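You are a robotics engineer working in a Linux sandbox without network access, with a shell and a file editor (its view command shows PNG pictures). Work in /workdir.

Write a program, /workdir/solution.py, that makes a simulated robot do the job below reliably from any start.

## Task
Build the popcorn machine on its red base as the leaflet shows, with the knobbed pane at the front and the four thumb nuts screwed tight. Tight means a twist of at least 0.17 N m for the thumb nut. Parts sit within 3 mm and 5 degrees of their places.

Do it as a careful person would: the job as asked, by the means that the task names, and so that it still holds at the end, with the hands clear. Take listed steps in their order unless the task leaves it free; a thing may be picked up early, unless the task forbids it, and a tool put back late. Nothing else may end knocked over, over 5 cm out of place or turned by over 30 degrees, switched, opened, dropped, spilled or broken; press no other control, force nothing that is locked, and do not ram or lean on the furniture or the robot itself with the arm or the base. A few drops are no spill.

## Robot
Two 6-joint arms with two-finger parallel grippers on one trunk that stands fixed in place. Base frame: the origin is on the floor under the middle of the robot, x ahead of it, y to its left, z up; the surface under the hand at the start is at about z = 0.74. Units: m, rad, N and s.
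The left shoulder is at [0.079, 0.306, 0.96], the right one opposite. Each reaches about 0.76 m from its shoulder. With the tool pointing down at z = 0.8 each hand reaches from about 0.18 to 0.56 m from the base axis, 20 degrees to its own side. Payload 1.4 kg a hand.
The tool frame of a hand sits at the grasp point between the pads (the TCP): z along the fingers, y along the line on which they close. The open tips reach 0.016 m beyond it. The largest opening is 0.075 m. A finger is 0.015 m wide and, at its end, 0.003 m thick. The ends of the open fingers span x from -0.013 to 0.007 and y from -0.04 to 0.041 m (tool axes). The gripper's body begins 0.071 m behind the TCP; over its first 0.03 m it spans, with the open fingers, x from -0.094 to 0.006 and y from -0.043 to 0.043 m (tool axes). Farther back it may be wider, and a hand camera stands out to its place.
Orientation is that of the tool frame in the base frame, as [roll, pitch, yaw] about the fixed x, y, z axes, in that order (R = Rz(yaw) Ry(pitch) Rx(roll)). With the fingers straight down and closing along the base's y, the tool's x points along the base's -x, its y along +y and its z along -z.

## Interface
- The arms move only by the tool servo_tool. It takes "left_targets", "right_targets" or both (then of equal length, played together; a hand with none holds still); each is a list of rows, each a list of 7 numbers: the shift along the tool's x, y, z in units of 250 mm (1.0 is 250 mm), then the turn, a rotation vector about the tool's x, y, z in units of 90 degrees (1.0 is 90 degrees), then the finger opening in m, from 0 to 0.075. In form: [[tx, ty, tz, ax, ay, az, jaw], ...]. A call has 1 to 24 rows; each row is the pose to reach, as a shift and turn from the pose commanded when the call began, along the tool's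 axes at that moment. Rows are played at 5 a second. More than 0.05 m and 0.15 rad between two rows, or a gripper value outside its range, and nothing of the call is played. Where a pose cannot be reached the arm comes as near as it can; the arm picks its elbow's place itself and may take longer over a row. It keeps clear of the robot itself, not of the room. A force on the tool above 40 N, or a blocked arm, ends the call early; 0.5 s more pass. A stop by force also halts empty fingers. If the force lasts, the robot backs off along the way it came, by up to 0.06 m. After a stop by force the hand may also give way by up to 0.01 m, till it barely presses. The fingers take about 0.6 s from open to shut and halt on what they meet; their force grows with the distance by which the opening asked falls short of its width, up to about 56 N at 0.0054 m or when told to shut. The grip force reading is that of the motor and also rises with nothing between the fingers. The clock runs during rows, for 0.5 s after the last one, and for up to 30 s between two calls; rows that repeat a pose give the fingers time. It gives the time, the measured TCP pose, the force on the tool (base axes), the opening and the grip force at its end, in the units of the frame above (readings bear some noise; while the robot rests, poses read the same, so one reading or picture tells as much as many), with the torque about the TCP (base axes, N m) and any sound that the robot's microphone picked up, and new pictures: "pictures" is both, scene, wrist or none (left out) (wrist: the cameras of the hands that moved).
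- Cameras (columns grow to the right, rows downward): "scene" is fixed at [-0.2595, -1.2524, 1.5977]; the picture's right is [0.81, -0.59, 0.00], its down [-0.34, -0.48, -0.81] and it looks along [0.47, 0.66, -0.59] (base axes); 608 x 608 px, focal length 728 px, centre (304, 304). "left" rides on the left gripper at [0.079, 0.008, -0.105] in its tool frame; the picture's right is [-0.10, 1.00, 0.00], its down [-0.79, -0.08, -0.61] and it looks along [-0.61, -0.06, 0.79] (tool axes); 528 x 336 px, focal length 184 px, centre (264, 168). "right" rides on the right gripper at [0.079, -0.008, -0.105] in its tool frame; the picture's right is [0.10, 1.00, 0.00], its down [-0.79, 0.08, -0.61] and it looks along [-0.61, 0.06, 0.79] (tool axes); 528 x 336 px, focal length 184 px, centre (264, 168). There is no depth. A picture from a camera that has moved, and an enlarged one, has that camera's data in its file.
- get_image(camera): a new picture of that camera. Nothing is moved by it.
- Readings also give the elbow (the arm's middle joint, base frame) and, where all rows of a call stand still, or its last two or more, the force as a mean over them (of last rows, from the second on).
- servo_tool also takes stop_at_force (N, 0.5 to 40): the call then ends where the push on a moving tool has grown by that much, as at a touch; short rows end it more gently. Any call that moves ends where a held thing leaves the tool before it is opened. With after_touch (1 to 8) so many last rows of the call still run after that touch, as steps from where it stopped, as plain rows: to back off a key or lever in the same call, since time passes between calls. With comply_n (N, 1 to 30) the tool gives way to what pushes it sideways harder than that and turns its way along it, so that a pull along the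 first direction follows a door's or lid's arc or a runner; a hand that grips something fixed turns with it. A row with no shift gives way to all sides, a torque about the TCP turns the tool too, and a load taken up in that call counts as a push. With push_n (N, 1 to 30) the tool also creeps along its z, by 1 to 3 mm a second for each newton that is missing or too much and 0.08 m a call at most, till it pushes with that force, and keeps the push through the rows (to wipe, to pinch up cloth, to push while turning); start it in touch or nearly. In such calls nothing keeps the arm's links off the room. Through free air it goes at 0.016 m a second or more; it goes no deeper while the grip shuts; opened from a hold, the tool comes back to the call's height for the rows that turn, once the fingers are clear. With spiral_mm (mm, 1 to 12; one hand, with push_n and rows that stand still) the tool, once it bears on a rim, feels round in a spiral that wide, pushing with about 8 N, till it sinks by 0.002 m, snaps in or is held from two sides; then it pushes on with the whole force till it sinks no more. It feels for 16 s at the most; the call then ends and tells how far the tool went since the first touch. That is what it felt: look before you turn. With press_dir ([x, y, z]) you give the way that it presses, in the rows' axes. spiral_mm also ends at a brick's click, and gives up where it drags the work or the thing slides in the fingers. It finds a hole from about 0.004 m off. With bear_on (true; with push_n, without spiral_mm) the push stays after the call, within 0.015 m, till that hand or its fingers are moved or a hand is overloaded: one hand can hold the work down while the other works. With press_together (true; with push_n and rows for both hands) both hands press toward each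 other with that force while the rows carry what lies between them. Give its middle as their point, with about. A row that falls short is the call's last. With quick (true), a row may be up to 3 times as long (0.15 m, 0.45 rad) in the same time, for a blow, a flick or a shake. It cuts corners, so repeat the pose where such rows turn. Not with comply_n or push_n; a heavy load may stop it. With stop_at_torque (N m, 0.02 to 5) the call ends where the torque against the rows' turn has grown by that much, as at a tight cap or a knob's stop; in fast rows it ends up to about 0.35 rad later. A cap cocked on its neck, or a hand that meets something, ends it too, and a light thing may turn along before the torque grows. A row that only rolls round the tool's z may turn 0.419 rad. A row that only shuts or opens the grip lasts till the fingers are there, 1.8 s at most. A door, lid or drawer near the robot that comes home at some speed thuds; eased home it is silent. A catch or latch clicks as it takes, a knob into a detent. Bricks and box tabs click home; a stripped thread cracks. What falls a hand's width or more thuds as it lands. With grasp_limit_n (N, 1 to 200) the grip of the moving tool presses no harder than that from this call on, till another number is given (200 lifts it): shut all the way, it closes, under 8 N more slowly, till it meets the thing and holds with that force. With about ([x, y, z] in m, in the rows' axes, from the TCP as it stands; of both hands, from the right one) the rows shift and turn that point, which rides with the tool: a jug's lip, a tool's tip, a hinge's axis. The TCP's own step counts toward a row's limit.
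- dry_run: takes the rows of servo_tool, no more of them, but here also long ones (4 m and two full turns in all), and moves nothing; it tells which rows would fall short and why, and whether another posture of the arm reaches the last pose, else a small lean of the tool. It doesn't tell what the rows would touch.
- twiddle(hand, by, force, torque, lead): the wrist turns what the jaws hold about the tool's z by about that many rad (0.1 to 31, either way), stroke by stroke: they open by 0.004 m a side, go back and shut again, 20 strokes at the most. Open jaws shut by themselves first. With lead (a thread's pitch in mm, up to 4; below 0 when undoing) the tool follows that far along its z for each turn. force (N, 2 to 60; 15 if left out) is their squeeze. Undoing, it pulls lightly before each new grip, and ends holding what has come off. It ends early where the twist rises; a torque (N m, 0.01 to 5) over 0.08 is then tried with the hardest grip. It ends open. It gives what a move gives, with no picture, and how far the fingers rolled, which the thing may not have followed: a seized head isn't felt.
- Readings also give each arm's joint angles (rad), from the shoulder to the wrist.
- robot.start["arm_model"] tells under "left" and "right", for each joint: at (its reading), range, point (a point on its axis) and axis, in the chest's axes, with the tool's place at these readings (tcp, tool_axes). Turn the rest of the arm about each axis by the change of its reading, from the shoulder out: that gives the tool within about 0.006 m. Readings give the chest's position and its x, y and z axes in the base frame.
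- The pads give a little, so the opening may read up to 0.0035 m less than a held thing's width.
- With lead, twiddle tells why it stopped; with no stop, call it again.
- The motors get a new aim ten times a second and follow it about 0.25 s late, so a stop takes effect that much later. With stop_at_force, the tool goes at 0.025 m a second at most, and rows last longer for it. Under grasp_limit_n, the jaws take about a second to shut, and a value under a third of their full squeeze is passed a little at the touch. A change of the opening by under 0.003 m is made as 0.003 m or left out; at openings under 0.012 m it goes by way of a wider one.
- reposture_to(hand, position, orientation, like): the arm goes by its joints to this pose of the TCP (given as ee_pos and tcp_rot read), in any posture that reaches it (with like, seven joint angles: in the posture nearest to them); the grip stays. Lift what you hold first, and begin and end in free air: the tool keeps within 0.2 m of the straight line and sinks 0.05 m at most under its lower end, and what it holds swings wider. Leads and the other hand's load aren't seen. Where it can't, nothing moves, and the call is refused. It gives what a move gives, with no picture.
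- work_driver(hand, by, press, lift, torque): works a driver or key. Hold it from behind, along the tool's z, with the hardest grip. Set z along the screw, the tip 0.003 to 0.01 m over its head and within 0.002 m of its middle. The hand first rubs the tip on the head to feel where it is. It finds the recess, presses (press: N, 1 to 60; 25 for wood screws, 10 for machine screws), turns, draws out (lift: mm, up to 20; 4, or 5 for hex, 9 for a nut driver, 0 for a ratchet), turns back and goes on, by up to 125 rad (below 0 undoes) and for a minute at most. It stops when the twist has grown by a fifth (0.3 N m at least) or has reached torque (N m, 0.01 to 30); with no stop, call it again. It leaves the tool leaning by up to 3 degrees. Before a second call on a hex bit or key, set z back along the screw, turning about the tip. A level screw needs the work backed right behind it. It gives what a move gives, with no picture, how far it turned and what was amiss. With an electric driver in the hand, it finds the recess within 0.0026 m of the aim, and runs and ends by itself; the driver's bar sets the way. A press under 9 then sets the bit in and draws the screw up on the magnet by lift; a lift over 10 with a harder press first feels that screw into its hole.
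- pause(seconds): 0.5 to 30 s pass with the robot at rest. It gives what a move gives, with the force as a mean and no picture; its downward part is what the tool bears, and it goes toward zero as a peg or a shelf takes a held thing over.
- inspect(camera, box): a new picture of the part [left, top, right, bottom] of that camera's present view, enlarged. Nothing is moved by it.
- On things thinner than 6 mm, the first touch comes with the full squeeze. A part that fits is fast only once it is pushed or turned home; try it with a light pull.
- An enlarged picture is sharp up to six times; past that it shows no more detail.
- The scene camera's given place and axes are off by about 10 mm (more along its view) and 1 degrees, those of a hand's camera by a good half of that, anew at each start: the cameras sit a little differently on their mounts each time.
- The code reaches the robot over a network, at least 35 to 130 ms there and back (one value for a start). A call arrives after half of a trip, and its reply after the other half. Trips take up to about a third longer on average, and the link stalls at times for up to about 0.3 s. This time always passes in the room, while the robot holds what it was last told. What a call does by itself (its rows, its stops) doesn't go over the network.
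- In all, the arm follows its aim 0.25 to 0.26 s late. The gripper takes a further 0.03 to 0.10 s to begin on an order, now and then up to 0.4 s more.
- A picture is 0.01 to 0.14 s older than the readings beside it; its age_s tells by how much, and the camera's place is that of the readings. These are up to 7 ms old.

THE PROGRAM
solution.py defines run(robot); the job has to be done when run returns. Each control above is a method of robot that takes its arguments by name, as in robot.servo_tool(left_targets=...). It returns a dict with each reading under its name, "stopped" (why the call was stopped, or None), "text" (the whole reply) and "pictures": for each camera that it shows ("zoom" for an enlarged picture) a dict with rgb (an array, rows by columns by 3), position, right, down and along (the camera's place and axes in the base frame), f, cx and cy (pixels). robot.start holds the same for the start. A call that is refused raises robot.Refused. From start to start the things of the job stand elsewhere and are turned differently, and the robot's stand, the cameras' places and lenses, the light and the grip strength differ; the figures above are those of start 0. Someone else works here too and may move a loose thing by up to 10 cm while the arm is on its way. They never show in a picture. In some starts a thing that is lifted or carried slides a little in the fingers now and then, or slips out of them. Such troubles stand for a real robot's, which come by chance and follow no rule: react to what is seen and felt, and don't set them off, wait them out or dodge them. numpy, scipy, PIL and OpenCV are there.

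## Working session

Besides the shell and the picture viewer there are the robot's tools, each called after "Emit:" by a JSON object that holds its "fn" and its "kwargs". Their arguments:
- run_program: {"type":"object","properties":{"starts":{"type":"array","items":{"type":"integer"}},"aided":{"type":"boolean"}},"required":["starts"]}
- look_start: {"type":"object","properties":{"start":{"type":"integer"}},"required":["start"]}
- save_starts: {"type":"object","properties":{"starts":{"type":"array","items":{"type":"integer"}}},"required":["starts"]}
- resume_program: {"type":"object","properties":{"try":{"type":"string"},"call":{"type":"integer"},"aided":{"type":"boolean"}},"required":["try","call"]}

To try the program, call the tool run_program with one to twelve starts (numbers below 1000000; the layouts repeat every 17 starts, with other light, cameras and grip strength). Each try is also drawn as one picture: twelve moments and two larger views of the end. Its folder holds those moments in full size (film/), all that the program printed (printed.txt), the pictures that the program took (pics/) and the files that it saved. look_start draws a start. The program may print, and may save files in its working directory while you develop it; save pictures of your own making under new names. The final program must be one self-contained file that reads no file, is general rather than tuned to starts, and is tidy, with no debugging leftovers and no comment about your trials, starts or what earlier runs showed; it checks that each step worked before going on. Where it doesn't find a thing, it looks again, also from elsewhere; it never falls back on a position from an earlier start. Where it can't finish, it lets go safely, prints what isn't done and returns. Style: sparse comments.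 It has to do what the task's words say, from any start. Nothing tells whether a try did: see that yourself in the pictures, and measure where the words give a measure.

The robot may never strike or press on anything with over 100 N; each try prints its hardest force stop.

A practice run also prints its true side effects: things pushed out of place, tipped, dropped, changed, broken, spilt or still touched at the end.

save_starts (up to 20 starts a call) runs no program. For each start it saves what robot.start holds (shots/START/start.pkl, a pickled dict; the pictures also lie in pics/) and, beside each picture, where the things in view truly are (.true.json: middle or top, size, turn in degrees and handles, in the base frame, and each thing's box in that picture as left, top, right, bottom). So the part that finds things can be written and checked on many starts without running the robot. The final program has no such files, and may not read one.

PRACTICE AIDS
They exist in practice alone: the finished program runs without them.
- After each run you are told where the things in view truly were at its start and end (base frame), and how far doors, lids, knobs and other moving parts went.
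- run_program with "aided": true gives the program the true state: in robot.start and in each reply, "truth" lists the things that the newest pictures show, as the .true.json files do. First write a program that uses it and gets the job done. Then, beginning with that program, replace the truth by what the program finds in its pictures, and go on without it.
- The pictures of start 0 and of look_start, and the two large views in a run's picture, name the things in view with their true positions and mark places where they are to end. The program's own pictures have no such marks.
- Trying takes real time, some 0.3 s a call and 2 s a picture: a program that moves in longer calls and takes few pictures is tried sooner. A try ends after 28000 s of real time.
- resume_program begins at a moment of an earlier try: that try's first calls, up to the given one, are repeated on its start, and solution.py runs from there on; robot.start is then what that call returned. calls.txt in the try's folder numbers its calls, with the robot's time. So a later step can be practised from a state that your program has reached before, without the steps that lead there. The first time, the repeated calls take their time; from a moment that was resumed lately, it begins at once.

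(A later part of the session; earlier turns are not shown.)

Emit:
{"fn": "run_program", "kwargs": {"starts": [101,203,204,205,206,207,208,209,210,211,212,213], "aided": true}}

```text
start 101: the program ran to its end; ended at 3628 s after 2184 calls; force stops 0; side effects: none; picture: runs/040_start101/film.png
truly, at the start (base frame, m): popcorn machine base middle [0.477, -0.03, 0.792], turned -90.0 degrees; steel pan middle [0.33, -0.478, 0.75], turned -21.0 degrees; heater ring middle [0.305, -0.109, 0.751], turned -96.0 degrees; popping pot middle [0.649, 0.01, 0.764], turned 24.0 degrees; brass stirrer middle [0.446, -0.325, 0.757], turned -82.0 degrees; popping pot lid middle [0.434, -0.218, 0.755], turned -84.0 degrees; corner post middle [0.39, 0.355, 0.833], turned -90.0 degrees; corner post middle [0.45, 0.355, 0.833], turned -90.0 degrees; corner post middle [0.51, 0.355, 0.833], turned -90.0 degrees; corner post middle [0.57, 0.355, 0.833], turned -90.0 degrees; wide pane middle [0.58, 0.2, 0.809], turned -90.0 degrees; narrow pane middle [0.53, 0.2, 0.809], turned -90.0 degrees; narrow pane middle [0.48, 0.2, 0.809], turned -90.0 degrees; serving pane middle [0.424, 0.2, 0.809], turned -90.0 degrees; machine roof middle [0.541, -0.481, 0.754], turned -13.0 degrees; popcorn sign middle [0.38, 0.2, 0.784], turned -90.0 degrees
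truly, at the end (base frame, m): popcorn machine base middle [0.317, -0.002, 0.792], turned -98.0 degrees; steel pan middle [0.319, -0.002, 0.796], turned 82.0 degrees; heater ring middle [0.32, -0.002, 0.8], turned -115.0 degrees; popping pot middle [0.32, -0.002, 0.835], turned 52.0 degrees; popping pot lid middle [0.32, -0.001, 0.868], turned -47.0 degrees; corner post middle [0.395, 0.068, 0.849], turned -99.0 degrees; corner post middle [0.372, -0.091, 0.849], turned 170.0 degrees; corner post middle [0.244, -0.072, 0.849], turned -100.0 degrees; narrow pane middle [0.308, -0.081, 0.854], turned 172.0 degrees; narrow pane middle [0.331, 0.077, 0.854], turned 172.0 degrees; serving pane middle [0.249, 0.008, 0.854], turned -98.0 degrees; machine roof middle [0.319, -0.003, 0.934], turned -98.0 degrees; popcorn sign middle [0.308, -0.002, 0.964], turned -98.0 degrees; kernel cup middle [0.354, -0.007, 0.931], turned -152.0 degrees; thumb nut middle [0.244, -0.072, 0.936], turned 175.0 degrees; thumb nut middle [0.267, 0.087, 0.936], turned 116.0 degrees
Setback: no view for the left arm
Setback: the narrow pane is not where it was
Setback: the narrow pane did not go in
Setback: the knobbed pane does not sit right
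Setback: the knobbed pane does not sit right

start 203: the program ran to its end; ended at 3585 s after 2024 calls; force stops 0; side effects: none; picture: runs/040_start203/film.png
truly, at the start (base frame, m): popcorn machine base middle [0.477, -0.03, 0.792], turned -90.0 degrees; steel pan middle [0.33, -0.478, 0.75], turned -21.0 degrees; heater ring middle [0.305, -0.109, 0.751], turned -96.0 degrees; popping pot middle [0.649, 0.01, 0.764], turned 24.0 degrees; brass stirrer middle [0.446, -0.325, 0.757], turned -82.0 degrees; popping pot lid middle [0.434, -0.218, 0.755], turned -84.0 degrees; corner post middle [0.39, 0.355, 0.833], turned -90.0 degrees; corner post middle [0.45, 0.355, 0.833], turned -90.0 degrees; corner post middle [0.51, 0.355, 0.833], turned -90.0 degrees; corner post middle [0.57, 0.355, 0.833], turned -90.0 degrees; wide pane middle [0.58, 0.2, 0.809], turned -90.0 degrees; narrow pane middle [0.53, 0.2, 0.809], turned -90.0 degrees; narrow pane middle [0.48, 0.2, 0.809], turned -90.0 degrees; serving pane middle [0.424, 0.2, 0.809], turned -90.0 degrees; machine roof middle [0.541, -0.481, 0.754], turned -13.0 degrees; popcorn sign middle [0.38, 0.2, 0.784], turned -90.0 degrees
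truly, at the end (base frame, m): popcorn machine base middle [0.379, -0.365, 0.792], turned -152.0 degrees; steel pan middle [0.381, -0.367, 0.796], turned 28.0 degrees; popping pot middle [0.381, -0.369, 0.835], turned 16.0 degrees; popping pot lid middle [0.382, -0.369, 0.868], turned -115.0 degrees; corner post middle [0.482, -0.387, 0.849], turned -153.0 degrees; corner post middle [0.42, -0.273, 0.849], turned -153.0 degrees; corner post middle [0.341, -0.463, 0.849], turned 117.0 degrees; corner post middle [0.279, -0.348, 0.849], turned -153.0 degrees; wide pane middle [0.412, -0.425, 0.854], turned -152.0 degrees; narrow pane middle [0.31, -0.405, 0.854], turned 118.0 degrees; narrow pane middle [0.452, -0.33, 0.854], turned 119.0 degrees; serving pane middle [0.347, -0.306, 0.854], turned -152.0 degrees; machine roof middle [0.379, -0.367, 0.934], turned -152.0 degrees; popcorn sign middle [0.374, -0.359, 0.964], turned -152.0 degrees; kernel cup middle [0.397, -0.399, 0.931], turned 155.0 degrees; thumb nut middle [0.279, -0.348, 0.936], turned 147.0 degrees
Setback: the heater is not where it was
Setback: the roof is not where it was

start 204: the program ran to its end; ended at 3142 s after 1753 calls; force stops 0; side effects: none; picture: runs/040_start204/film.png
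truly, at the start (base frame, m): popcorn machine base middle [0.471, -0.227, 0.792], turned -89.0 degrees; steel pan middle [0.291, -0.678, 0.75], turned 122.0 degrees; heater ring middle [0.269, -0.346, 0.751], turned -139.0 degrees; popping pot middle [0.661, -0.219, 0.764], turned -75.0 degrees; brass stirrer middle [0.539, -0.409, 0.757], turned -62.0 degrees; popping pot lid middle [0.398, -0.419, 0.755], turned -101.0 degrees; corner post middle [0.34, 0.155, 0.833], turned -90.0 degrees; corner post middle [0.4, 0.155, 0.833], turned -90.0 degrees; corner post middle [0.46, 0.155, 0.833], turned -90.0 degrees; corner post middle [0.52, 0.155, 0.833], turned -90.0 degrees; wide pane middle [0.53, 0.0, 0.809], turned -90.0 degrees; narrow pane middle [0.48, 0.0, 0.809], turned -90.0 degrees; narrow pane middle [0.43, 0.0, 0.809], turned -90.0 degrees; serving pane middle [0.374, 0.0, 0.809], turned -90.0 degrees; machine roof middle [0.492, -0.61, 0.754], turned -95.0 degrees; popcorn sign middle [0.33, 0.0, 0.784], turned -90.0 degrees
truly, at the end (base frame, m): popcorn machine base middle [0.426, -0.301, 0.792], turned -134.0 degrees; steel pan middle [0.429, -0.303, 0.796], turned -134.0 degrees; heater ring middle [0.429, -0.303, 0.8], turned -118.0 degrees; popping pot middle [0.428, -0.303, 0.835], turned -152.0 degrees; popping pot lid middle [0.429, -0.304, 0.868], turned -113.0 degrees; corner post middle [0.53, -0.29, 0.849], turned -135.0 degrees; corner post middle [0.436, -0.2, 0.849], turned -135.0 degrees; corner post middle [0.42, -0.405, 0.849], turned -135.0 degrees; corner post middle [0.326, -0.316, 0.849], turned 135.0 degrees; wide pane middle [0.475, -0.347, 0.854], turned -134.0 degrees; narrow pane middle [0.373, -0.361, 0.854],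 turned 136.0 degrees; narrow pane middle [0.484, -0.245, 0.854], turned 137.0 degrees; serving pane middle [0.377, -0.254, 0.854], turned -134.0 degrees; machine roof middle [0.429, -0.302, 0.934], turned -134.0 degrees; popcorn sign middle [0.422, -0.295, 0.964], turned -134.0 degrees; kernel cup middle [0.456, -0.326, 0.931], turned 125.0 degrees
Setback: the pan is not where it was
Setback: the nut is not where it was

start 205: the program ran to its end; ended at 3441 s after 1964 calls; force stops 0; side effects: none; picture: runs/040_start205/film.png
truly, at the start (base frame, m): popcorn machine base middle [0.485, -0.112, 0.792], turned 149.0 degrees; steel pan middle [0.335, -0.521, 0.75], turned 7.0 degrees; heater ring middle [0.303, -0.344, 0.751], turned -150.0 degrees; popping pot middle [0.589, -0.314, 0.764], turned -160.0 degrees; brass stirrer middle [0.299, -0.143, 0.757], turned -88.0 degrees; popping pot lid middle [0.442, -0.314, 0.755], turned -61.0 degrees; corner post middle [0.39, 0.255, 0.833], turned -90.0 degrees; corner post middle [0.45, 0.255, 0.833], turned -90.0 degrees; corner post middle [0.51, 0.255, 0.833], turned -90.0 degrees; corner post middle [0.57, 0.255, 0.833], turned -90.0 degrees; wide pane middle [0.58, 0.1, 0.809], turned -90.0 degrees; narrow pane middle [0.53, 0.1, 0.809], turned -90.0 degrees; narrow pane middle [0.48, 0.1, 0.809], turned -90.0 degrees; serving pane middle [0.424, 0.1, 0.809], turned -90.0 degrees; machine roof middle [0.552, -0.49, 0.754], turned -174.0 degrees; popcorn sign middle [0.38, 0.1, 0.784], turned -90.0 degrees
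truly, at the end (base frame, m): popcorn machine base middle [0.387, -0.155, 0.792], turned 160.0 degrees; steel pan middle [0.387, -0.158, 0.796], turned -20.0 degrees; heater ring middle [0.471, -0.377, 0.751], turned -143.0 degrees; popping pot middle [0.385, -0.159, 0.833], turned -127.0 degrees; brass stirrer middle [0.388, -0.166, 0.83], turned -76.0 degrees; popping pot lid middle [0.383, -0.159, 0.866], turned -13.0 degrees; corner post middle [0.483, -0.124, 0.849], turned 68.0 degrees; corner post middle [0.439, -0.246, 0.849], turned 159.0 degrees; corner post middle [0.289, -0.192, 0.849], turned -112.0 degrees; wide pane middle [0.364, -0.219, 0.854], turned 160.0 degrees; narrow pane middle [0.311, -0.13, 0.854], turned -110.0 degrees; narrow pane middle [0.461, -0.185, 0.854], turned -110.0 degrees; serving pane middle [0.41, -0.091, 0.854], turned 160.0 degrees; machine roof middle [0.384, -0.159, 0.934], turned 160.0 degrees; popcorn sign middle [0.388, -0.149, 0.964], turned 160.0 degrees; kernel cup middle [0.372, -0.191, 0.931], turned -108.0 degrees
Setback: the heater is not where it was
Setback: the heater is not where it was
Setback: the heater is not where it was
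Setback: the heater is not where it was
Setback: the heater is not where it was
Setback: the heater is not where it was
Setback: the heater is not where it was
Setback: the heater is not where it was
Setback: the heater is not where it was
Setback: the heater is not where it was
Setback: the heater is not where it was
Setback: the heater is not where it was
Setback: the wide pane is not where it was
Setback: the cup is not where it was

start 206: the program ran to its end; ended at 3037 s after 1675 calls; force stops 0; side effects: none; picture: runs/040_start206/film.png
truly, at the start (base frame, m): popcorn machine base middle [0.422, -0.211, 0.792], turned -91.0 degrees; steel pan middle [0.286, -0.591, 0.75], turned -84.0 degrees; heater ring middle [0.267, -0.468, 0.751], turned -114.0 degrees; popping pot middle [0.552, -0.384, 0.764], turned -71.0 degrees; brass stirrer middle [0.255, -0.311, 0.757], turned -132.0 degrees; popping pot lid middle [0.401, -0.384, 0.755], turned -96.0 degrees; corner post middle [0.34, 0.155, 0.833], turned -90.0 degrees; corner post middle [0.4, 0.155, 0.833], turned -90.0 degrees; corner post middle [0.46, 0.155, 0.833], turned -90.0 degrees; corner post middle [0.52, 0.155, 0.833], turned -90.0 degrees; wide pane middle [0.53, 0.0, 0.809], turned -90.0 degrees; narrow pane middle [0.48, 0.0, 0.809], turned -90.0 degrees; narrow pane middle [0.43, 0.0, 0.809], turned -90.0 degrees; serving pane middle [0.374, 0.0, 0.809], turned -90.0 degrees; machine roof middle [0.491, -0.642, 0.754], turned 146.0 degrees; popcorn sign middle [0.33, 0.0, 0.784], turned -90.0 degrees
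truly, at the end (base frame, m): popcorn machine base middle [0.393, -0.29, 0.792], turned -130.0 degrees; steel pan middle [0.394, -0.292, 0.796], turned 50.0 degrees; heater ring middle [0.396, -0.292, 0.8], turned -77.0 degrees; popping pot middle [0.396, -0.292, 0.835], turned -112.0 degrees; popping pot lid middle [0.396, -0.293, 0.868], turned -105.0 degrees; corner post middle [0.496, -0.272, 0.849], turned 139.0 degrees; corner post middle [0.397, -0.189, 0.849], turned -131.0 degrees; corner post middle [0.394, -0.395, 0.849], turned -132.0 degrees; corner post middle [0.294, -0.311, 0.849], turned 139.0 degrees; wide pane middle [0.445, -0.334, 0.854], turned -130.0 degrees; narrow pane middle [0.344, -0.353, 0.854], turned 141.0 degrees; narrow pane middle [0.447, -0.23, 0.854], turned 141.0 degrees; serving pane middle [0.341, -0.246, 0.854], turned -130.0 degrees; machine roof middle [0.396, -0.292, 0.934], turned -130.0 degrees; popcorn sign middle [0.389, -0.285, 0.964], turned -130.0 degrees; kernel cup middle [0.424, -0.315, 0.931], turned -60.0 degrees
Setback: the pot is not where it was
Setback: the nut is not where it was
Setback: the nut is not where it was

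start 207: the program ran to its end; ended at 2928 s after 1600 calls; force stops 0; side effects: none; picture: runs/040_start207/film.png
truly, at the start (base frame, m): popcorn machine base middle [0.391, -0.186, 0.792], turned -86.0 degrees; steel pan middle [0.285, -0.609, 0.75], turned -4.0 degrees; heater ring middle [0.268, -0.445, 0.751], turned -123.0 degrees; popping pot middle [0.573, -0.282, 0.764], turned -110.0 degrees; brass stirrer middle [0.234, -0.349, 0.757], turned 13.0 degrees; popping pot lid middle [0.375, -0.355, 0.755], turned -90.0 degrees; corner post middle [0.34, 0.205, 0.833], turned -90.0 degrees; corner post middle [0.4, 0.205, 0.833], turned -90.0 degrees; corner post middle [0.46, 0.205, 0.833], turned -90.0 degrees; corner post middle [0.52, 0.205, 0.833], turned -90.0 degrees; wide pane middle [0.53, 0.05, 0.809], turned -90.0 degrees; narrow pane middle [0.48, 0.05, 0.809], turned -90.0 degrees; narrow pane middle [0.43, 0.05, 0.809], turned -90.0 degrees; serving pane middle [0.374, 0.05, 0.809], turned -90.0 degrees; machine roof middle [0.502, -0.547, 0.754], turned 65.0 degrees; popcorn sign middle [0.33, 0.05, 0.784], turned -90.0 degrees
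truly, at the end (base frame, m): popcorn machine base middle [0.374, -0.252, 0.792], turned -121.0 degrees; steel pan middle [0.376, -0.252, 0.796], turned 59.0 degrees; popping pot middle [0.377, -0.253, 0.835], turned -135.0 degrees; corner post middle [0.473, -0.218, 0.849], turned 149.0 degrees; corner post middle [0.392, -0.355, 0.849], turned 148.0 degrees; corner post middle [0.362, -0.151, 0.849], turned -121.0 degrees; corner post middle [0.28, -0.289, 0.849], turned 58.0 degrees; wide pane middle [0.433, -0.286, 0.854], turned -120.0 degrees; narrow pane middle [0.336, -0.322, 0.854], turned 150.0 degrees; narrow pane middle [0.418, -0.185, 0.854], turned 149.0 degrees; serving pane middle [0.316, -0.216, 0.854], turned -121.0 degrees; machine roof middle [0.376, -0.253, 0.934], turned -121.0 degrees; popcorn sign middle [0.367, -0.248, 0.964], turned -121.0 degrees; kernel cup middle [0.406, -0.271, 0.931], turned -14.0 degrees; thumb nut middle [0.362, -0.151, 0.936], turned 82.0 degrees; thumb nut middle [0.28, -0.289, 0.936], turned -6.0 degrees
Setback: the stirrer is not where it was
Setback: the roof is not where it was

start 208: the program ran to its end; ended at 2992 s after 1752 calls; force stops 0; side effects: none; picture: runs/040_start208/film.png
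truly, at the start (base frame, m): popcorn machine base middle [0.503, -0.163, 0.792], turned -96.0 degrees; steel pan middle [0.323, -0.629, 0.75], turned -106.0 degrees; heater ring middle [0.371, -0.458, 0.751], turned 147.0 degrees; popping pot middle [0.591, -0.363, 0.764], turned 174.0 degrees; brass stirrer middle [0.31, -0.366, 0.757], turned -7.0 degrees; popping pot lid middle [0.448, -0.352, 0.755], turned -86.0 degrees; corner post middle [0.39, 0.205, 0.833], turned -90.0 degrees; corner post middle [0.45, 0.205, 0.833], turned -90.0 degrees; corner post middle [0.51, 0.205, 0.833], turned -90.0 degrees; corner post middle [0.57, 0.205, 0.833], turned -90.0 degrees; wide pane middle [0.58, 0.05, 0.809], turned -90.0 degrees; narrow pane middle [0.53, 0.05, 0.809], turned -90.0 degrees; narrow pane middle [0.48, 0.05, 0.809], turned -90.0 degrees; serving pane middle [0.424, 0.05, 0.809], turned -90.0 degrees; machine roof middle [0.512, -0.578, 0.754], turned 88.0 degrees; popcorn sign middle [0.38, 0.05, 0.784], turned -90.0 degrees
truly, at the end (base frame, m): popcorn machine base middle [0.397, -0.221, 0.792], turned -121.0 degrees; steel pan middle [0.4, -0.222, 0.796], turned 59.0 degrees; popping pot middle [0.4, -0.222, 0.835], turned 171.0 degrees; popping pot lid middle [0.399, -0.223, 0.868], turned -116.0 degrees; corner post middle [0.497, -0.188, 0.849], turned -123.0 degrees; corner post middle [0.386, -0.121, 0.849], turned -123.0 degrees; corner post middle [0.414, -0.325, 0.849], turned 147.0 degrees; corner post middle [0.303, -0.258, 0.849], turned 148.0 degrees; wide pane middle [0.456, -0.257, 0.854], turned -121.0 degrees; narrow pane middle [0.359, -0.291, 0.854], turned 149.0 degrees; narrow pane middle [0.441, -0.155, 0.854],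 turned 149.0 degrees; serving pane middle [0.339, -0.186, 0.854], turned -121.0 degrees; machine roof middle [0.399, -0.223, 0.934], turned -121.0 degrees; popcorn sign middle [0.39, -0.218, 0.964], turned -122.0 degrees; kernel cup middle [0.428, -0.241, 0.931], turned 86.0 degrees; thumb nut middle [0.414, -0.325, 0.936], turned -42.0 degrees
Setback: the lid is not where it was
Setback: the nut is not where it was

start 209: the program ran to its end; ended at 3097 s after 1826 calls; force stops 0; side effects: none; picture: runs/040_start209/film.png
truly, at the start (base frame, m): popcorn machine base middle [0.529, -0.129, 0.792], turned -83.0 degrees; steel pan middle [0.342, -0.491, 0.75], turned -92.0 degrees; heater ring middle [0.318, -0.335, 0.751], turned 104.0 degrees; popping pot middle [0.635, -0.299, 0.764], turned -178.0 degrees; brass stirrer middle [0.285, -0.148, 0.757], turned -4.0 degrees; popping pot lid middle [0.468, -0.312, 0.755], turned -93.0 degrees; corner post middle [0.39, 0.255, 0.833], turned -90.0 degrees; corner post middle [0.45, 0.255, 0.833], turned -90.0 degrees; corner post middle [0.51, 0.255, 0.833], turned -90.0 degrees; corner post middle [0.57, 0.255, 0.833], turned -90.0 degrees; wide pane middle [0.58, 0.1, 0.809], turned -90.0 degrees; narrow pane middle [0.53, 0.1, 0.809], turned -90.0 degrees; narrow pane middle [0.48, 0.1, 0.809], turned -90.0 degrees; serving pane middle [0.424, 0.1, 0.809], turned -90.0 degrees; machine roof middle [0.562, -0.518, 0.754], turned -64.0 degrees; popcorn sign middle [0.38, 0.1, 0.784], turned -90.0 degrees
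truly, at the end (base frame, m): popcorn machine base middle [0.404, -0.218, 0.792], turned -123.0 degrees; steel pan middle [0.407, -0.221, 0.796], turned -123.0 degrees; heater ring middle [0.407, -0.22, 0.8], turned 117.0 degrees; popping pot middle [0.407, -0.22, 0.835], turned -179.0 degrees; brass stirrer middle [0.413, -0.216, 0.832], turned 30.0 degrees; popping pot lid middle [0.406, -0.221, 0.868], turned -113.0 degrees; corner post middle [0.504, -0.187, 0.849], turned -124.0 degrees; corner post middle [0.395, -0.117, 0.849], turned -124.0 degrees; corner post middle [0.418, -0.322, 0.849], turned 146.0 degrees; wide pane middle [0.461, -0.255, 0.854], turned -122.0 degrees; narrow pane middle [0.364, -0.287, 0.854], turned 147.0 degrees; narrow pane middle [0.45, -0.152, 0.854], turned 147.0 degrees; serving pane middle [0.346, -0.182, 0.854], turned -123.0 degrees; machine roof middle [0.407, -0.22, 0.934], turned -122.0 degrees; popcorn sign middle [0.399, -0.214, 0.964], turned -123.0 degrees; kernel cup middle [0.438, -0.24, 0.931], turned -124.0 degrees
Setback: the pot is not where it was
Setback: the stirrer is not where it was
Setback: the cup is not where it was

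start 210: the program ran to its end; ended at 3256 s after 1802 calls; force stops 0; side effects: none; picture: runs/040_start210/film.png
truly, at the start (base frame, m): popcorn machine base middle [0.515, -0.104, 0.792], turned -92.0 degrees; steel pan middle [0.324, -0.539, 0.75], turned -106.0 degrees; heater ring middle [0.292, -0.371, 0.751], turned -111.0 degrees; popping pot middle [0.547, -0.319, 0.764], turned 93.0 degrees; brass stirrer middle [0.297, -0.248, 0.757], turned -103.0 degrees; popping pot lid middle [0.427, -0.282, 0.755], turned -74.0 degrees; corner post middle [0.39, 0.255, 0.833], turned -90.0 degrees; corner post middle [0.45, 0.255, 0.833], turned -90.0 degrees; corner post middle [0.51, 0.255, 0.833], turned -90.0 degrees; corner post middle [0.57, 0.255, 0.833], turned -90.0 degrees; wide pane middle [0.58, 0.1, 0.809], turned -90.0 degrees; narrow pane middle [0.53, 0.1, 0.809], turned -90.0 degrees; narrow pane middle [0.48, 0.1, 0.809], turned -90.0 degrees; serving pane middle [0.424, 0.1, 0.809], turned -90.0 degrees; machine roof middle [0.547, -0.558, 0.754], turned -57.0 degrees; popcorn sign middle [0.38, 0.1, 0.784], turned -90.0 degrees
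truly, at the end (base frame, m): popcorn machine base middle [0.425, -0.342, 0.792], turned -140.0 degrees; steel pan middle [0.427, -0.343, 0.796], turned 40.0 degrees; popping pot middle [0.427, -0.345, 0.835], turned 67.0 degrees; popping pot lid middle [0.428, -0.345, 0.868], turned -98.0 degrees; corner post middle [0.53, -0.342, 0.849], turned 128.0 degrees; corner post middle [0.446, -0.243, 0.849], turned -142.0 degrees; corner post middle [0.407, -0.445, 0.849], turned 128.0 degrees; corner post middle [0.323, -0.346, 0.849], turned -142.0 degrees; wide pane middle [0.469, -0.394, 0.854], turned -140.0 degrees; narrow pane middle [0.366, -0.395, 0.854], turned 130.0 degrees; narrow pane middle [0.488, -0.292, 0.854], turned 130.0 degrees; serving pane middle [0.381, -0.29, 0.854], turned -140.0 degrees; machine roof middle [0.428, -0.344, 0.934], turned -140.0 degrees; popcorn sign middle [0.422, -0.336, 0.964], turned -140.0 degrees; kernel cup middle [0.452, -0.373, 0.931], turned 17.0 degrees; thumb nut middle [0.407, -0.445, 0.936], turned -62.0 degrees
Setback: the stirrer is not where it was
Setback: the post is not where it was
Setback: the post could not be brought within reach
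Setback: the post could not be brought within reach
Setback: the post could not be brought within reach
Setback: the post could not be brought within reach
Setback: the post could not be brought within reach
Setback: the post could not be brought within reach
Setback: the post could not be brought within reach

start 211: the program ran to its end; ended at 4332 s after 2546 calls; force stops 0; side effects: none; picture: runs/040_start211/film.png
truly, at the start (base frame, m): popcorn machine base middle [0.574, -0.171, 0.792], turned -108.0 degrees; steel pan middle [0.383, -0.592, 0.75], turned 5.0 degrees; heater ring middle [0.351, -0.47, 0.751], turned -53.0 degrees; popping pot middle [0.685, -0.371, 0.764], turned -122.0 degrees; brass stirrer middle [0.353, -0.232, 0.757], turned 79.0 degrees; popping pot lid middle [0.488, -0.381, 0.755], turned -95.0 degrees; corner post middle [0.44, 0.205, 0.833], turned -90.0 degrees; corner post middle [0.5, 0.205, 0.833], turned -90.0 degrees; corner post middle [0.56, 0.205, 0.833], turned -90.0 degrees; corner post middle [0.62, 0.205, 0.833], turned -90.0 degrees; wide pane middle [0.63, 0.05, 0.809], turned -90.0 degrees; narrow pane middle [0.58, 0.05, 0.809], turned -90.0 degrees; narrow pane middle [0.53, 0.05, 0.809], turned -90.0 degrees; serving pane middle [0.474, 0.05, 0.809], turned -90.0 degrees; machine roof middle [0.618, -0.587, 0.754], turned 108.0 degrees; popcorn sign middle [0.43, 0.05, 0.784], turned -90.0 degrees
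truly, at the end (base frame, m): popcorn machine base middle [0.396, -0.455, 0.792], turned -158.0 degrees; steel pan middle [0.398, -0.456, 0.796], turned 22.0 degrees; heater ring middle [0.398, -0.457, 0.8], turned -62.0 degrees; popping pot middle [0.398, -0.458, 0.835], turned -154.0 degrees; brass stirrer middle [0.399, -0.45, 0.832], turned 80.0 degrees; popping pot lid middle [0.658, -0.626, 0.755], turned 57.0 degrees; corner post middle [0.496, -0.488, 0.849], turned 111.0 degrees; corner post middle [0.447, -0.367, 0.849], turned -159.0 degrees; corner post middle [0.348, -0.548, 0.849], turned 110.0 degrees; corner post middle [0.299, -0.427, 0.849], turned 110.0 degrees; wide pane middle [0.423, -0.518, 0.854], turned -158.0 degrees; narrow pane middle [0.324, -0.488, 0.854], turned 112.0 degrees; narrow pane middle [0.472, -0.428, 0.854], turned 112.0 degrees; serving pane middle [0.371, -0.391, 0.854], turned -158.0 degrees; machine roof middle [0.398, -0.458, 0.934], turned -158.0 degrees; popcorn sign middle [0.395, -0.449, 0.964], turned -158.0 degrees
Setback: the lid is not where it was
Setback: the lid is not where it was
Setback: the lid was not found again
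Setback: the lid is not where it was
Setback: the lid is not where it was
Setback: the lid is not where it was
Setback: the lid is not where it was
Setback: the lid is not where it was
Setback: the lid is not where it was
Setback: the lid was not found again
Setback: the lid is not where it was
Setback: the lid is not where it was
Setback: the narrow pane does not sit right
Setback: the roof did not go in
Setback: the nut is not where it was
Setback: the sign is not where it was

start 212: the program ran to its end; ended at 3690 s after 2096 calls; force stops 0; side effects: none; picture: runs/040_start212/film.png
truly, at the start (base frame, m): popcorn machine base middle [0.461, -0.157, 0.792], turned -95.0 degrees; steel pan middle [0.316, -0.551, 0.75], turned 26.0 degrees; heater ring middle [0.293, -0.421, 0.751], turned -131.0 degrees; popping pot middle [0.621, -0.37, 0.764], turned -101.0 degrees; brass stirrer middle [0.297, -0.337, 0.757], turned 87.0 degrees; popping pot lid middle [0.46, -0.372, 0.755], turned -64.0 degrees; corner post middle [0.39, 0.205, 0.833], turned -90.0 degrees; corner post middle [0.45, 0.205, 0.833], turned -90.0 degrees; corner post middle [0.51, 0.205, 0.833], turned -90.0 degrees; corner post middle [0.57, 0.205, 0.833], turned -90.0 degrees; wide pane middle [0.58, 0.05, 0.809], turned -90.0 degrees; narrow pane middle [0.53, 0.05, 0.809], turned -90.0 degrees; narrow pane middle [0.48, 0.05, 0.809], turned -90.0 degrees; serving pane middle [0.424, 0.05, 0.809], turned -90.0 degrees; machine roof middle [0.521, -0.605, 0.754], turned 77.0 degrees; popcorn sign middle [0.38, 0.05, 0.784], turned -90.0 degrees
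truly, at the end (base frame, m): 
Setback: the heater is not where it was
Setback: the heater is not where it was
Setback: the heater is not where it was
Setback: the heater is not where it was
Setback: the heater is not where it was
Setback: the heater is not where it was
Setback: the heater is not where it was
Setback: the heater is not where it was
Setback: the heater is not where it was
Setback: the heater is not where it was
Setback: the heater is not where it was
Setback: the heater is not where it was
Setback: the right arm is held back
Setback: the right arm is held back
Setback: the cup is not where it was
Setback: the cup is not where it was
Setback: the cup is not where it was
Setback: the cup is not where it was
Setback: the cup is not where it was
Setback: the cup is not where it was
Setback: the cup is not where it was
Setback: the cup is not where it was
Setback: the cup is not where it was
Setback: the cup is not where it was
Setback: the cup is not where it was
Setback: the cup is not where it was

start 213: the program ran to its end; ended at 3205 s after 1814 calls; force stops 0; side effects: none; picture: runs/040_start213/film.png
truly, at the start (base frame, m): popcorn machine base middle [0.46, -0.162, 0.792], turned -87.0 degrees; steel pan middle [0.33, -0.543, 0.75], turned -21.0 degrees; heater ring middle [0.284, -0.401, 0.751], turned -80.0 degrees; popping pot middle [0.651, -0.191, 0.764], turned 141.0 degrees; brass stirrer middle [0.307, -0.312, 0.757], turned 45.0 degrees; popping pot lid middle [0.425, -0.346, 0.755], turned -90.0 degrees; corner post middle [0.39, 0.205, 0.833], turned -90.0 degrees; corner post middle [0.45, 0.205, 0.833], turned -90.0 degrees; corner post middle [0.51, 0.205, 0.833], turned -90.0 degrees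; corner post middle [0.57, 0.205, 0.833], turned -90.0 degrees; wide pane middle [0.58, 0.05, 0.809], turned -90.0 degrees; narrow pane middle [0.53, 0.05, 0.809], turned -90.0 degrees; narrow pane middle [0.48, 0.05, 0.809], turned -90.0 degrees; serving pane middle [0.424, 0.05, 0.809], turned -90.0 degrees; machine roof middle [0.556, -0.542, 0.754], turned -69.0 degrees; popcorn sign middle [0.38, 0.05, 0.784], turned -90.0 degrees
truly, at the end (base frame, m): popcorn machine base middle [0.407, -0.3, 0.792], turned -136.0 degrees; steel pan middle [0.409, -0.301, 0.796], turned -136.0 degrees; popping pot middle [0.41, -0.303, 0.835], turned 77.0 degrees; popping pot lid middle [0.411, -0.304, 0.868], turned -106.0 degrees; corner post middle [0.512, -0.293, 0.849], turned -137.0 degrees; corner post middle [0.421, -0.2, 0.849], turned -137.0 degrees; corner post middle [0.398, -0.405, 0.849], turned 133.0 degrees; corner post middle [0.307, -0.312, 0.849], turned 133.0 degrees; wide pane middle [0.455, -0.348, 0.854], turned -135.0 degrees; narrow pane middle [0.352, -0.358, 0.854], turned 135.0 degrees; narrow pane middle [0.467, -0.246, 0.854], turned 135.0 degrees; serving pane middle [0.36, -0.251, 0.854], turned -136.0 degrees; machine roof middle [0.41, -0.302, 0.934], turned -136.0 degrees; popcorn sign middle [0.403, -0.294, 0.964], turned -136.0 degrees; kernel cup middle [0.435, -0.327, 0.931], turned -117.0 degrees; thumb nut middle [0.307, -0.312, 0.936], turned -10.0 degrees
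Setback: the pan is not where it was
Setback: the right arm is held back
Setback: the stirrer is not where it was
Setback: the roof is not where it was
Setback: the nut is not where it was
```

```bash
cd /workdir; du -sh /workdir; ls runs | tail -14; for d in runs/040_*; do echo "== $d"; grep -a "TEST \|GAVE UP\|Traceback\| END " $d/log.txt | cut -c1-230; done
```

```text
13G	/workdir
037_start110
037_start111
040_start101
040_start203
040_start204
040_start205
040_start206
040_start207
040_start208
040_start209
040_start210
040_start211
040_start212
040_start213
== runs/040_start101
[2184] END wall 6432 cpu 435 sim 3628
== runs/040_start203
[182] TEST DROP heater 2 0 lid [ 425.4 -248.5  787.6]
[186] TEST FELL [('heater ring', array([ 414., -290.,  751.]), 0)]
[2024] END wall 6255 cpu 378 sim 3585
== runs/040_start204
[138] TEST DROP pan 1 0 roof [ 366.7 -667.5  801.3]
[142] TEST FELL [('steel pan', array([ 372., -664.,  756.]), 4)]
[1042] TEST DROP nut 1 1 nut [ 269.5 -103.3  789.5]
[1046] TEST FELL []
[1753] END wall 5749 cpu 391 sim 3142
== runs/040_start205
[177] TEST DROP heater 2 0 lid [ 466.2 -372.2  788.4]
[181] TEST FELL [('heater ring', array([ 471., -368.,  756.]), 11)]
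[456] GAVE UP 1 the heater is not where it was
[1831] TEST DROP cup 1 1 heater [ 353.8 -521.2  782.8]
[1835] TEST FELL []
[1964] END wall 5382 cpu 467 sim 3441
== runs/040_start206
[220] TEST DROP pot 1 3 lid [ 517.7 -437.4  794.8]
[224] TEST FELL [('popping pot', array([ 525., -428.,  764.]), 0)]
[1106] TEST DROP nut 2 4 nut [285.3  92.4 801.9]
[1110] TEST FELL []
[1675] END wall 5769 cpu 399 sim 3037
== runs/040_start207
[256] TEST DROP stirrer 2 0 lid [ 401.1 -337.9  795.9]
[260] TEST FELL [('brass stirrer', array([ 442., -320.,  757.]), 0)]
[918] TEST DROP roof 1 0 nut [ 306.9 -529.8  797.4]
[922] TEST FELL [('machine roof', array([ 312., -528.,  754.]), 0)]
[1600] END wall 5324 cpu 339 sim 2928
== runs/040_start208
[317] TEST DROP lid 1 0 roof [ 488.3 -330.6  789.3]
[321] TEST FELL [('popping pot lid', array([ 486., -334.,  755.]), 0)]
[1476] TEST DROP nut 1 10 nut [334.1 103.8 805.7]
[1480] TEST FELL []
[1752] END wall 5662 cpu 334 sim 2992
== runs/040_start209
[230] TEST DROP pot 2 2 lid [ 434.2 -360.2  800. ]
[234] TEST FELL [('popping pot', array([ 405., -375.,  764.]), 0)]
[1700] TEST DROP cup 1 0 cup [347.6 -45.3 785.1]
[1704] TEST FELL []
[1826] END wall 5746 cpu 360 sim 3097
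== runs/040_start210
[262] TEST DROP stirrer 1 0 lid [ 335.7 -180.9  786.9]
[266] TEST FELL [('brass stirrer', array([ 336., -189.,  757.]), 0)]
[657] TEST DROP post 1 0 nut [502.6 262.3 795.7]
[661] TEST FELL [('corner post', array([ 530., -342.,  849.]), 0), ('corner post', array([ 446., -243.,  849.]), 0), ('corner post', array([ 407., -445.,  849.]), 0), ('corner post', array([592., 322., 750.]), 90)]
[1802] END wall 5846 cpu 406 sim 3256
== runs/040_start211
[307] TEST DROP lid 2 0 roof [ 591.6 -550.   784.5]
[311] TEST FELL [('popping pot lid', array([ 578., -551.,  775.]), 18)]
[777] GAVE UP 4 the lid is not where it was
[2018] TEST DROP nut 1 0 nut [385. 125. 794.]
[2022] TEST FELL []
[2546] END wall 7020 cpu 569 sim 4332
== runs/040_start212
[176] TEST DROP heater 1 0 stirrer [ 322.7 -363.4  791.5]
[180] TEST FELL [('heater ring', array([ 342., -369.,  757.]), 13)]
[434] GAVE UP 1 the heater is not where it was
[1802] TEST DROP cup 1 0 heater [ 279.3 -473.5  793.2]
[1806] TEST FELL []
[2028] GAVE UP 18 the cup is not where it was
[2096] END wall 5671 cpu 466 sim 3690
== runs/040_start213
[136] TEST DROP pan 2 0 heater [ 315.7 -433.7  790.7]
[140] TEST FELL [('steel pan', array([ 317., -438.,  767.]), 13)]
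[1047] TEST DROP roof 1 4 nut [ 559.8 -505.4  783.2]
[1051] TEST FELL [('machine roof', array([ 562., -499.,  754.]), 0)]
[1814] END wall 5878 cpu 373 sim 3205
```

```bash
cd /workdir; du -sh runs/040_start205/* | sort -h | tail -4; rm -rf runs/037_start101/pics runs/037_start111/pics; for s in 203 204 206 207 208 209 210 213; do rm -rf runs/040_start$s/pics runs/040_start$s/fits; done; rm -rf runs/040_start101/pics; for s in 205 211 212; do (cd runs/040_start$s; ls pics | awk -F_ -v s=$s '!(($1>=170 && $1<=(s==211?780:300)) || (s==212 && $1>=1795 && $1<=1900))' | sed 's#^#pics/#' | xargs rm -f; ls fits | awk -F_ -v s=$s '!(($1+0>=170 && $1+0<=(s==211?780:460)) || (s==212 && $1+0>=1795))' | sed 's#^#fits/#' | xargs rm -f); done; du -sh /workdir; for s in 205 212; do echo "=== $s"; awk '/TEST DROP heater/{p=1} p{print; if(++n>48) exit}' runs/040_start$s/log.txt | cut -c1-200; done
```

```text
2.3M	runs/040_start205/cp_trouble_1837.pkl
2.5M	runs/040_start205/film
148M	runs/040_start205/pics
568M	runs/040_start205/fits
3.7G	/workdir
=== 205
[177] TEST DROP heater 2 0 lid [ 466.2 -372.2  788.4]
[181] TEST FELL [('heater ring', array([ 471., -368.,  756.]), 11)]
[183] CHECKPOINT trouble_0183 time 253
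[183] TROUBLE the heater is not where it was persist>install>fetch>pick>grip>send>send:754
[184] view right 0.26 0.29 0.0 0.0
[188]    fit 0188_20 heater/r 0.00 0.03 [ 3.7 18.6 -3.3 -8.3  0.7 -2.2]
[190] view left 0.28 0.85 0.0 0.0
[195]    fit 0195_21 heater/l 0.00 0.84 [ 10.3  -4.5  -3.1  -2.7  -3.5 -48.4]
[198] locate heater [(np.float64(0.42), array([ 22.8, -33.4,  -0. ]))]
[198] view right 0.19 0.02 0.04 0.0
[201] locate lid [(np.float64(0.62), array([-0.5,  2.9, -0. ]))]
[201] heap lid [ 436.9 -316.1  738.6] 0.9999239000162969
[201] view right 0.18 -0.08 0.12 0.0
[204] locate heater [(np.float64(0.51), array([-4.8,  0.4,  6.2]))]
[204] heap heater [ 464.  -372.4  745.1] 0.9972164287103565
[204] direct heater 0.83
[209]    fit 0209_22 heater/r 0.00 1.00 [  0.1   1.9   1.1  -9.6  -0.6 -19.2]
[211] CHECKPOINT trouble_0211 time 297
[211] TROUBLE the heater is not where it was persist>install>fetch>pick>pick>grasp:1547
[212] view right 0.26 0.28 0.0 0.0
[216]    fit 0216_23 heater/r 0.40 0.97 [-0.2  0.4  1.1 -1.1 -0.3  2.4]
[218] view right 0.18 0.24 0.04 0.0
[221] locate lid [(np.float64(0.72), array([ 0.5,  1.8, -0.1]))]
[221] heap lid [ 437.4 -314.3  738.6] 0.999989934936657
[221] view right 0.18 0.11 0.0 0.0
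[224] locate heater [(np.float64(0.45), array([ 2.1, -1.9, -4.4]))]
[224] heap heater [ 465.9 -373.9  741.8] 0.9977539953487412
[224] direct heater 0.83
[230]    fit 0230_24 heater/r 0.00 1.00 [ 2.3  0.7 -0.8 -0.3  0.6 33. ]
[232] CHECKPOINT trouble_0232 time 326
[232] TROUBLE the heater is not where it was persist>install>fetch>pick>pick>grasp:1547
[233] view right 0.25 0.34 0.0 0.0
[237]    fit 0237_25 heater/r 0.00 1.00 [  0.3  -0.2  -0.1 -18.8  -1.   77.1]
[239] view left 0.26 0.96 0.0 0.0
[244]    fit 0244_26 heater/l 0.00 0.81 [  0.3   6.2   2.    6.   -2.3 234.4]
[247] locate heater [(np.float64(0.48), array([ 2.5, -0.4, -3. ]))]
[247] view right 0.19 0.11 0.04 0.0
[250] locate lid [(np.float64(0.72), array([-0.6, -0.9,  0.1]))]
[250] heap lid [ 436.7 -315.2  738.7] 0.9998769417876197
[250] view right 0.18 0.06 0.12 0.0
[253] locate heater [(np.float64(0.52), array([-3. ,  2.7,  5.3]))]
[253] heap heater [ 465.4 -371.6  744. ] 0.9932183130220886
[253] direct heater 0.85
[259]    fit 0259_27 heater/r 0.00 1.00 [   1.8   -1.4   -0.9    1.1   -0.3 -163.2]
[261] CHECKPOINT trouble_0261 time 373
[261] TROUBLE the heater is not where it was persist>install>fetch>pick>pick>grasp:1547
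[262] view right 0.27 0.2 0.0 0.0
[266]    fit 0266_28 heater/r 0.40 0.95 [ 1.   0.1  0.9 -0.2  0.1  5.1]
[268] view right 0.19 -0.0 0.04 0.0
=== 212
[176] TEST DROP heater 1 0 stirrer [ 322.7 -363.4  791.5]
[180] TEST FELL [('heater ring', array([ 342., -369.,  757.]), 13)]
[182] CHECKPOINT trouble_0182 time 264
[182] TROUBLE the heater is not where it was persist>install>fetch>pick>grip>send>send:754
[183] view right 0.26 -0.02 0.0 0.0
[187]    fit 0187_24 heater/r 0.00 0.47 [-16.    5.4  -1.2   3.6  -8.8 -53.5]
[189] view left 0.26 0.89 0.0 0.0
[194]    fit 0194_25 heater/l 0.00 0.35 [ -9.3   0.5   1.9  11.9   3.4 -45.9]
[197] locate heater [(np.float64(0.47), array([-18.3,  19.6,   1. ]))]
[197] view right 0.18 -0.32 0.0 0.0
[200] locate heater [(np.float64(0.45), array([-1.5,  3.6,  6.9]))]
[200] heap heater [ 341.1 -367.7  746.7] 0.996680526485982
[200] view right 0.19 -0.32 0.07 0.0
[203] locate stirrer [(np.float64(0.46), array([ 0.9,  3.7, -0.9]))]
[203] heap stirrer [ 294.6 -343.4  737.6] 0.999151749831894
[203] direct heater 0.68
[208]    fit 0208_26 heater/r 0.00 1.00 [  0.2  -1.2  -1.5   4.6 -18.2 -65.5]
[210] CHECKPOINT trouble_0210 time 309
[210] TROUBLE the heater is not where it was persist>install>fetch>pick>pick>grasp:1547
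[211] view right 0.26 -0.06 0.0 0.0
[215]    fit 0215_27 heater/r 0.50 0.94 [-0.5 -0.7  1.4 -0.3  0.1 -1.4]
[217] view right 0.18 -0.13 0.0 0.0
[220] locate heater [(np.float64(0.43), array([-1. , -1.9, -5.3]))]
[220] heap heater [ 339.6 -370.2  742.8] 0.9995383960781346
[220] view right 0.2 -0.3 0.07 0.0
[223] locate stirrer [(np.float64(0.43), array([ 0.7, -0.2, -0. ]))]
[223] heap stirrer [ 295.4 -343.6  737.6] 0.9976613631278972
[223] direct heater 0.72
[228]    fit 0228_28 heater/r 0.00 1.00 [ 4.3  1.3 -2.1 -5.3  6.  48. ]
[230] CHECKPOINT trouble_0230 time 336
[230] TROUBLE the heater is not where it was persist>install>fetch>pick>pick>grasp:1547
[231] view right 0.25 -0.18 0.0 0.0
[235]    fit 0235_29 heater/r 0.55 0.97 [  -1.1   -0.3    7.9   -2.1    3.8 -212.3]
[237] view right 0.17 -0.34 0.0 0.0
[240] locate heater [(np.float64(0.51), array([ 2.3,  2. , -4. ]))]
[240] heap heater [ 340.8 -368.5  746.7] 0.9988943906638703
[240] view right 0.2 -0.1 0.07 0.0
[243] locate stirrer [(np.float64(0.41), array([-0.4, -2. , -0.2]))]
[243] heap stirrer [ 295.  -345.6  737.4] 0.9997940746977803
[243] direct heater 0.64
[248]    fit 0248_30 heater/r 0.00 1.00 [ 0.2 -0.1 -0.7  1.3 -1.5 34.2]
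[250] CHECKPOINT trouble_0250 time 364
[250] TROUBLE the heater is not where it was persist>install>fetch>pick>pick>grasp:1547
[251] view right 0.27 0.15 0.0 0.0
[255]    fit 0255_31 heater/r 0.00 0.99 [ 0.8 -0.6  0.5 -6.1  4.4 66.4]
[257] view left 0.26 0.89 0.0 0.0
[262]    fit 0262_32 heater/l 0.00 0.71 [ 1.  10.1 -1.1  3.9 -6.2 67.8]
[265] locate heater [(np.float64(0.46), array([ 2.7, -1.1, -7.4]))]
[265] view right 0.18 -0.28 0.0 0.0
```

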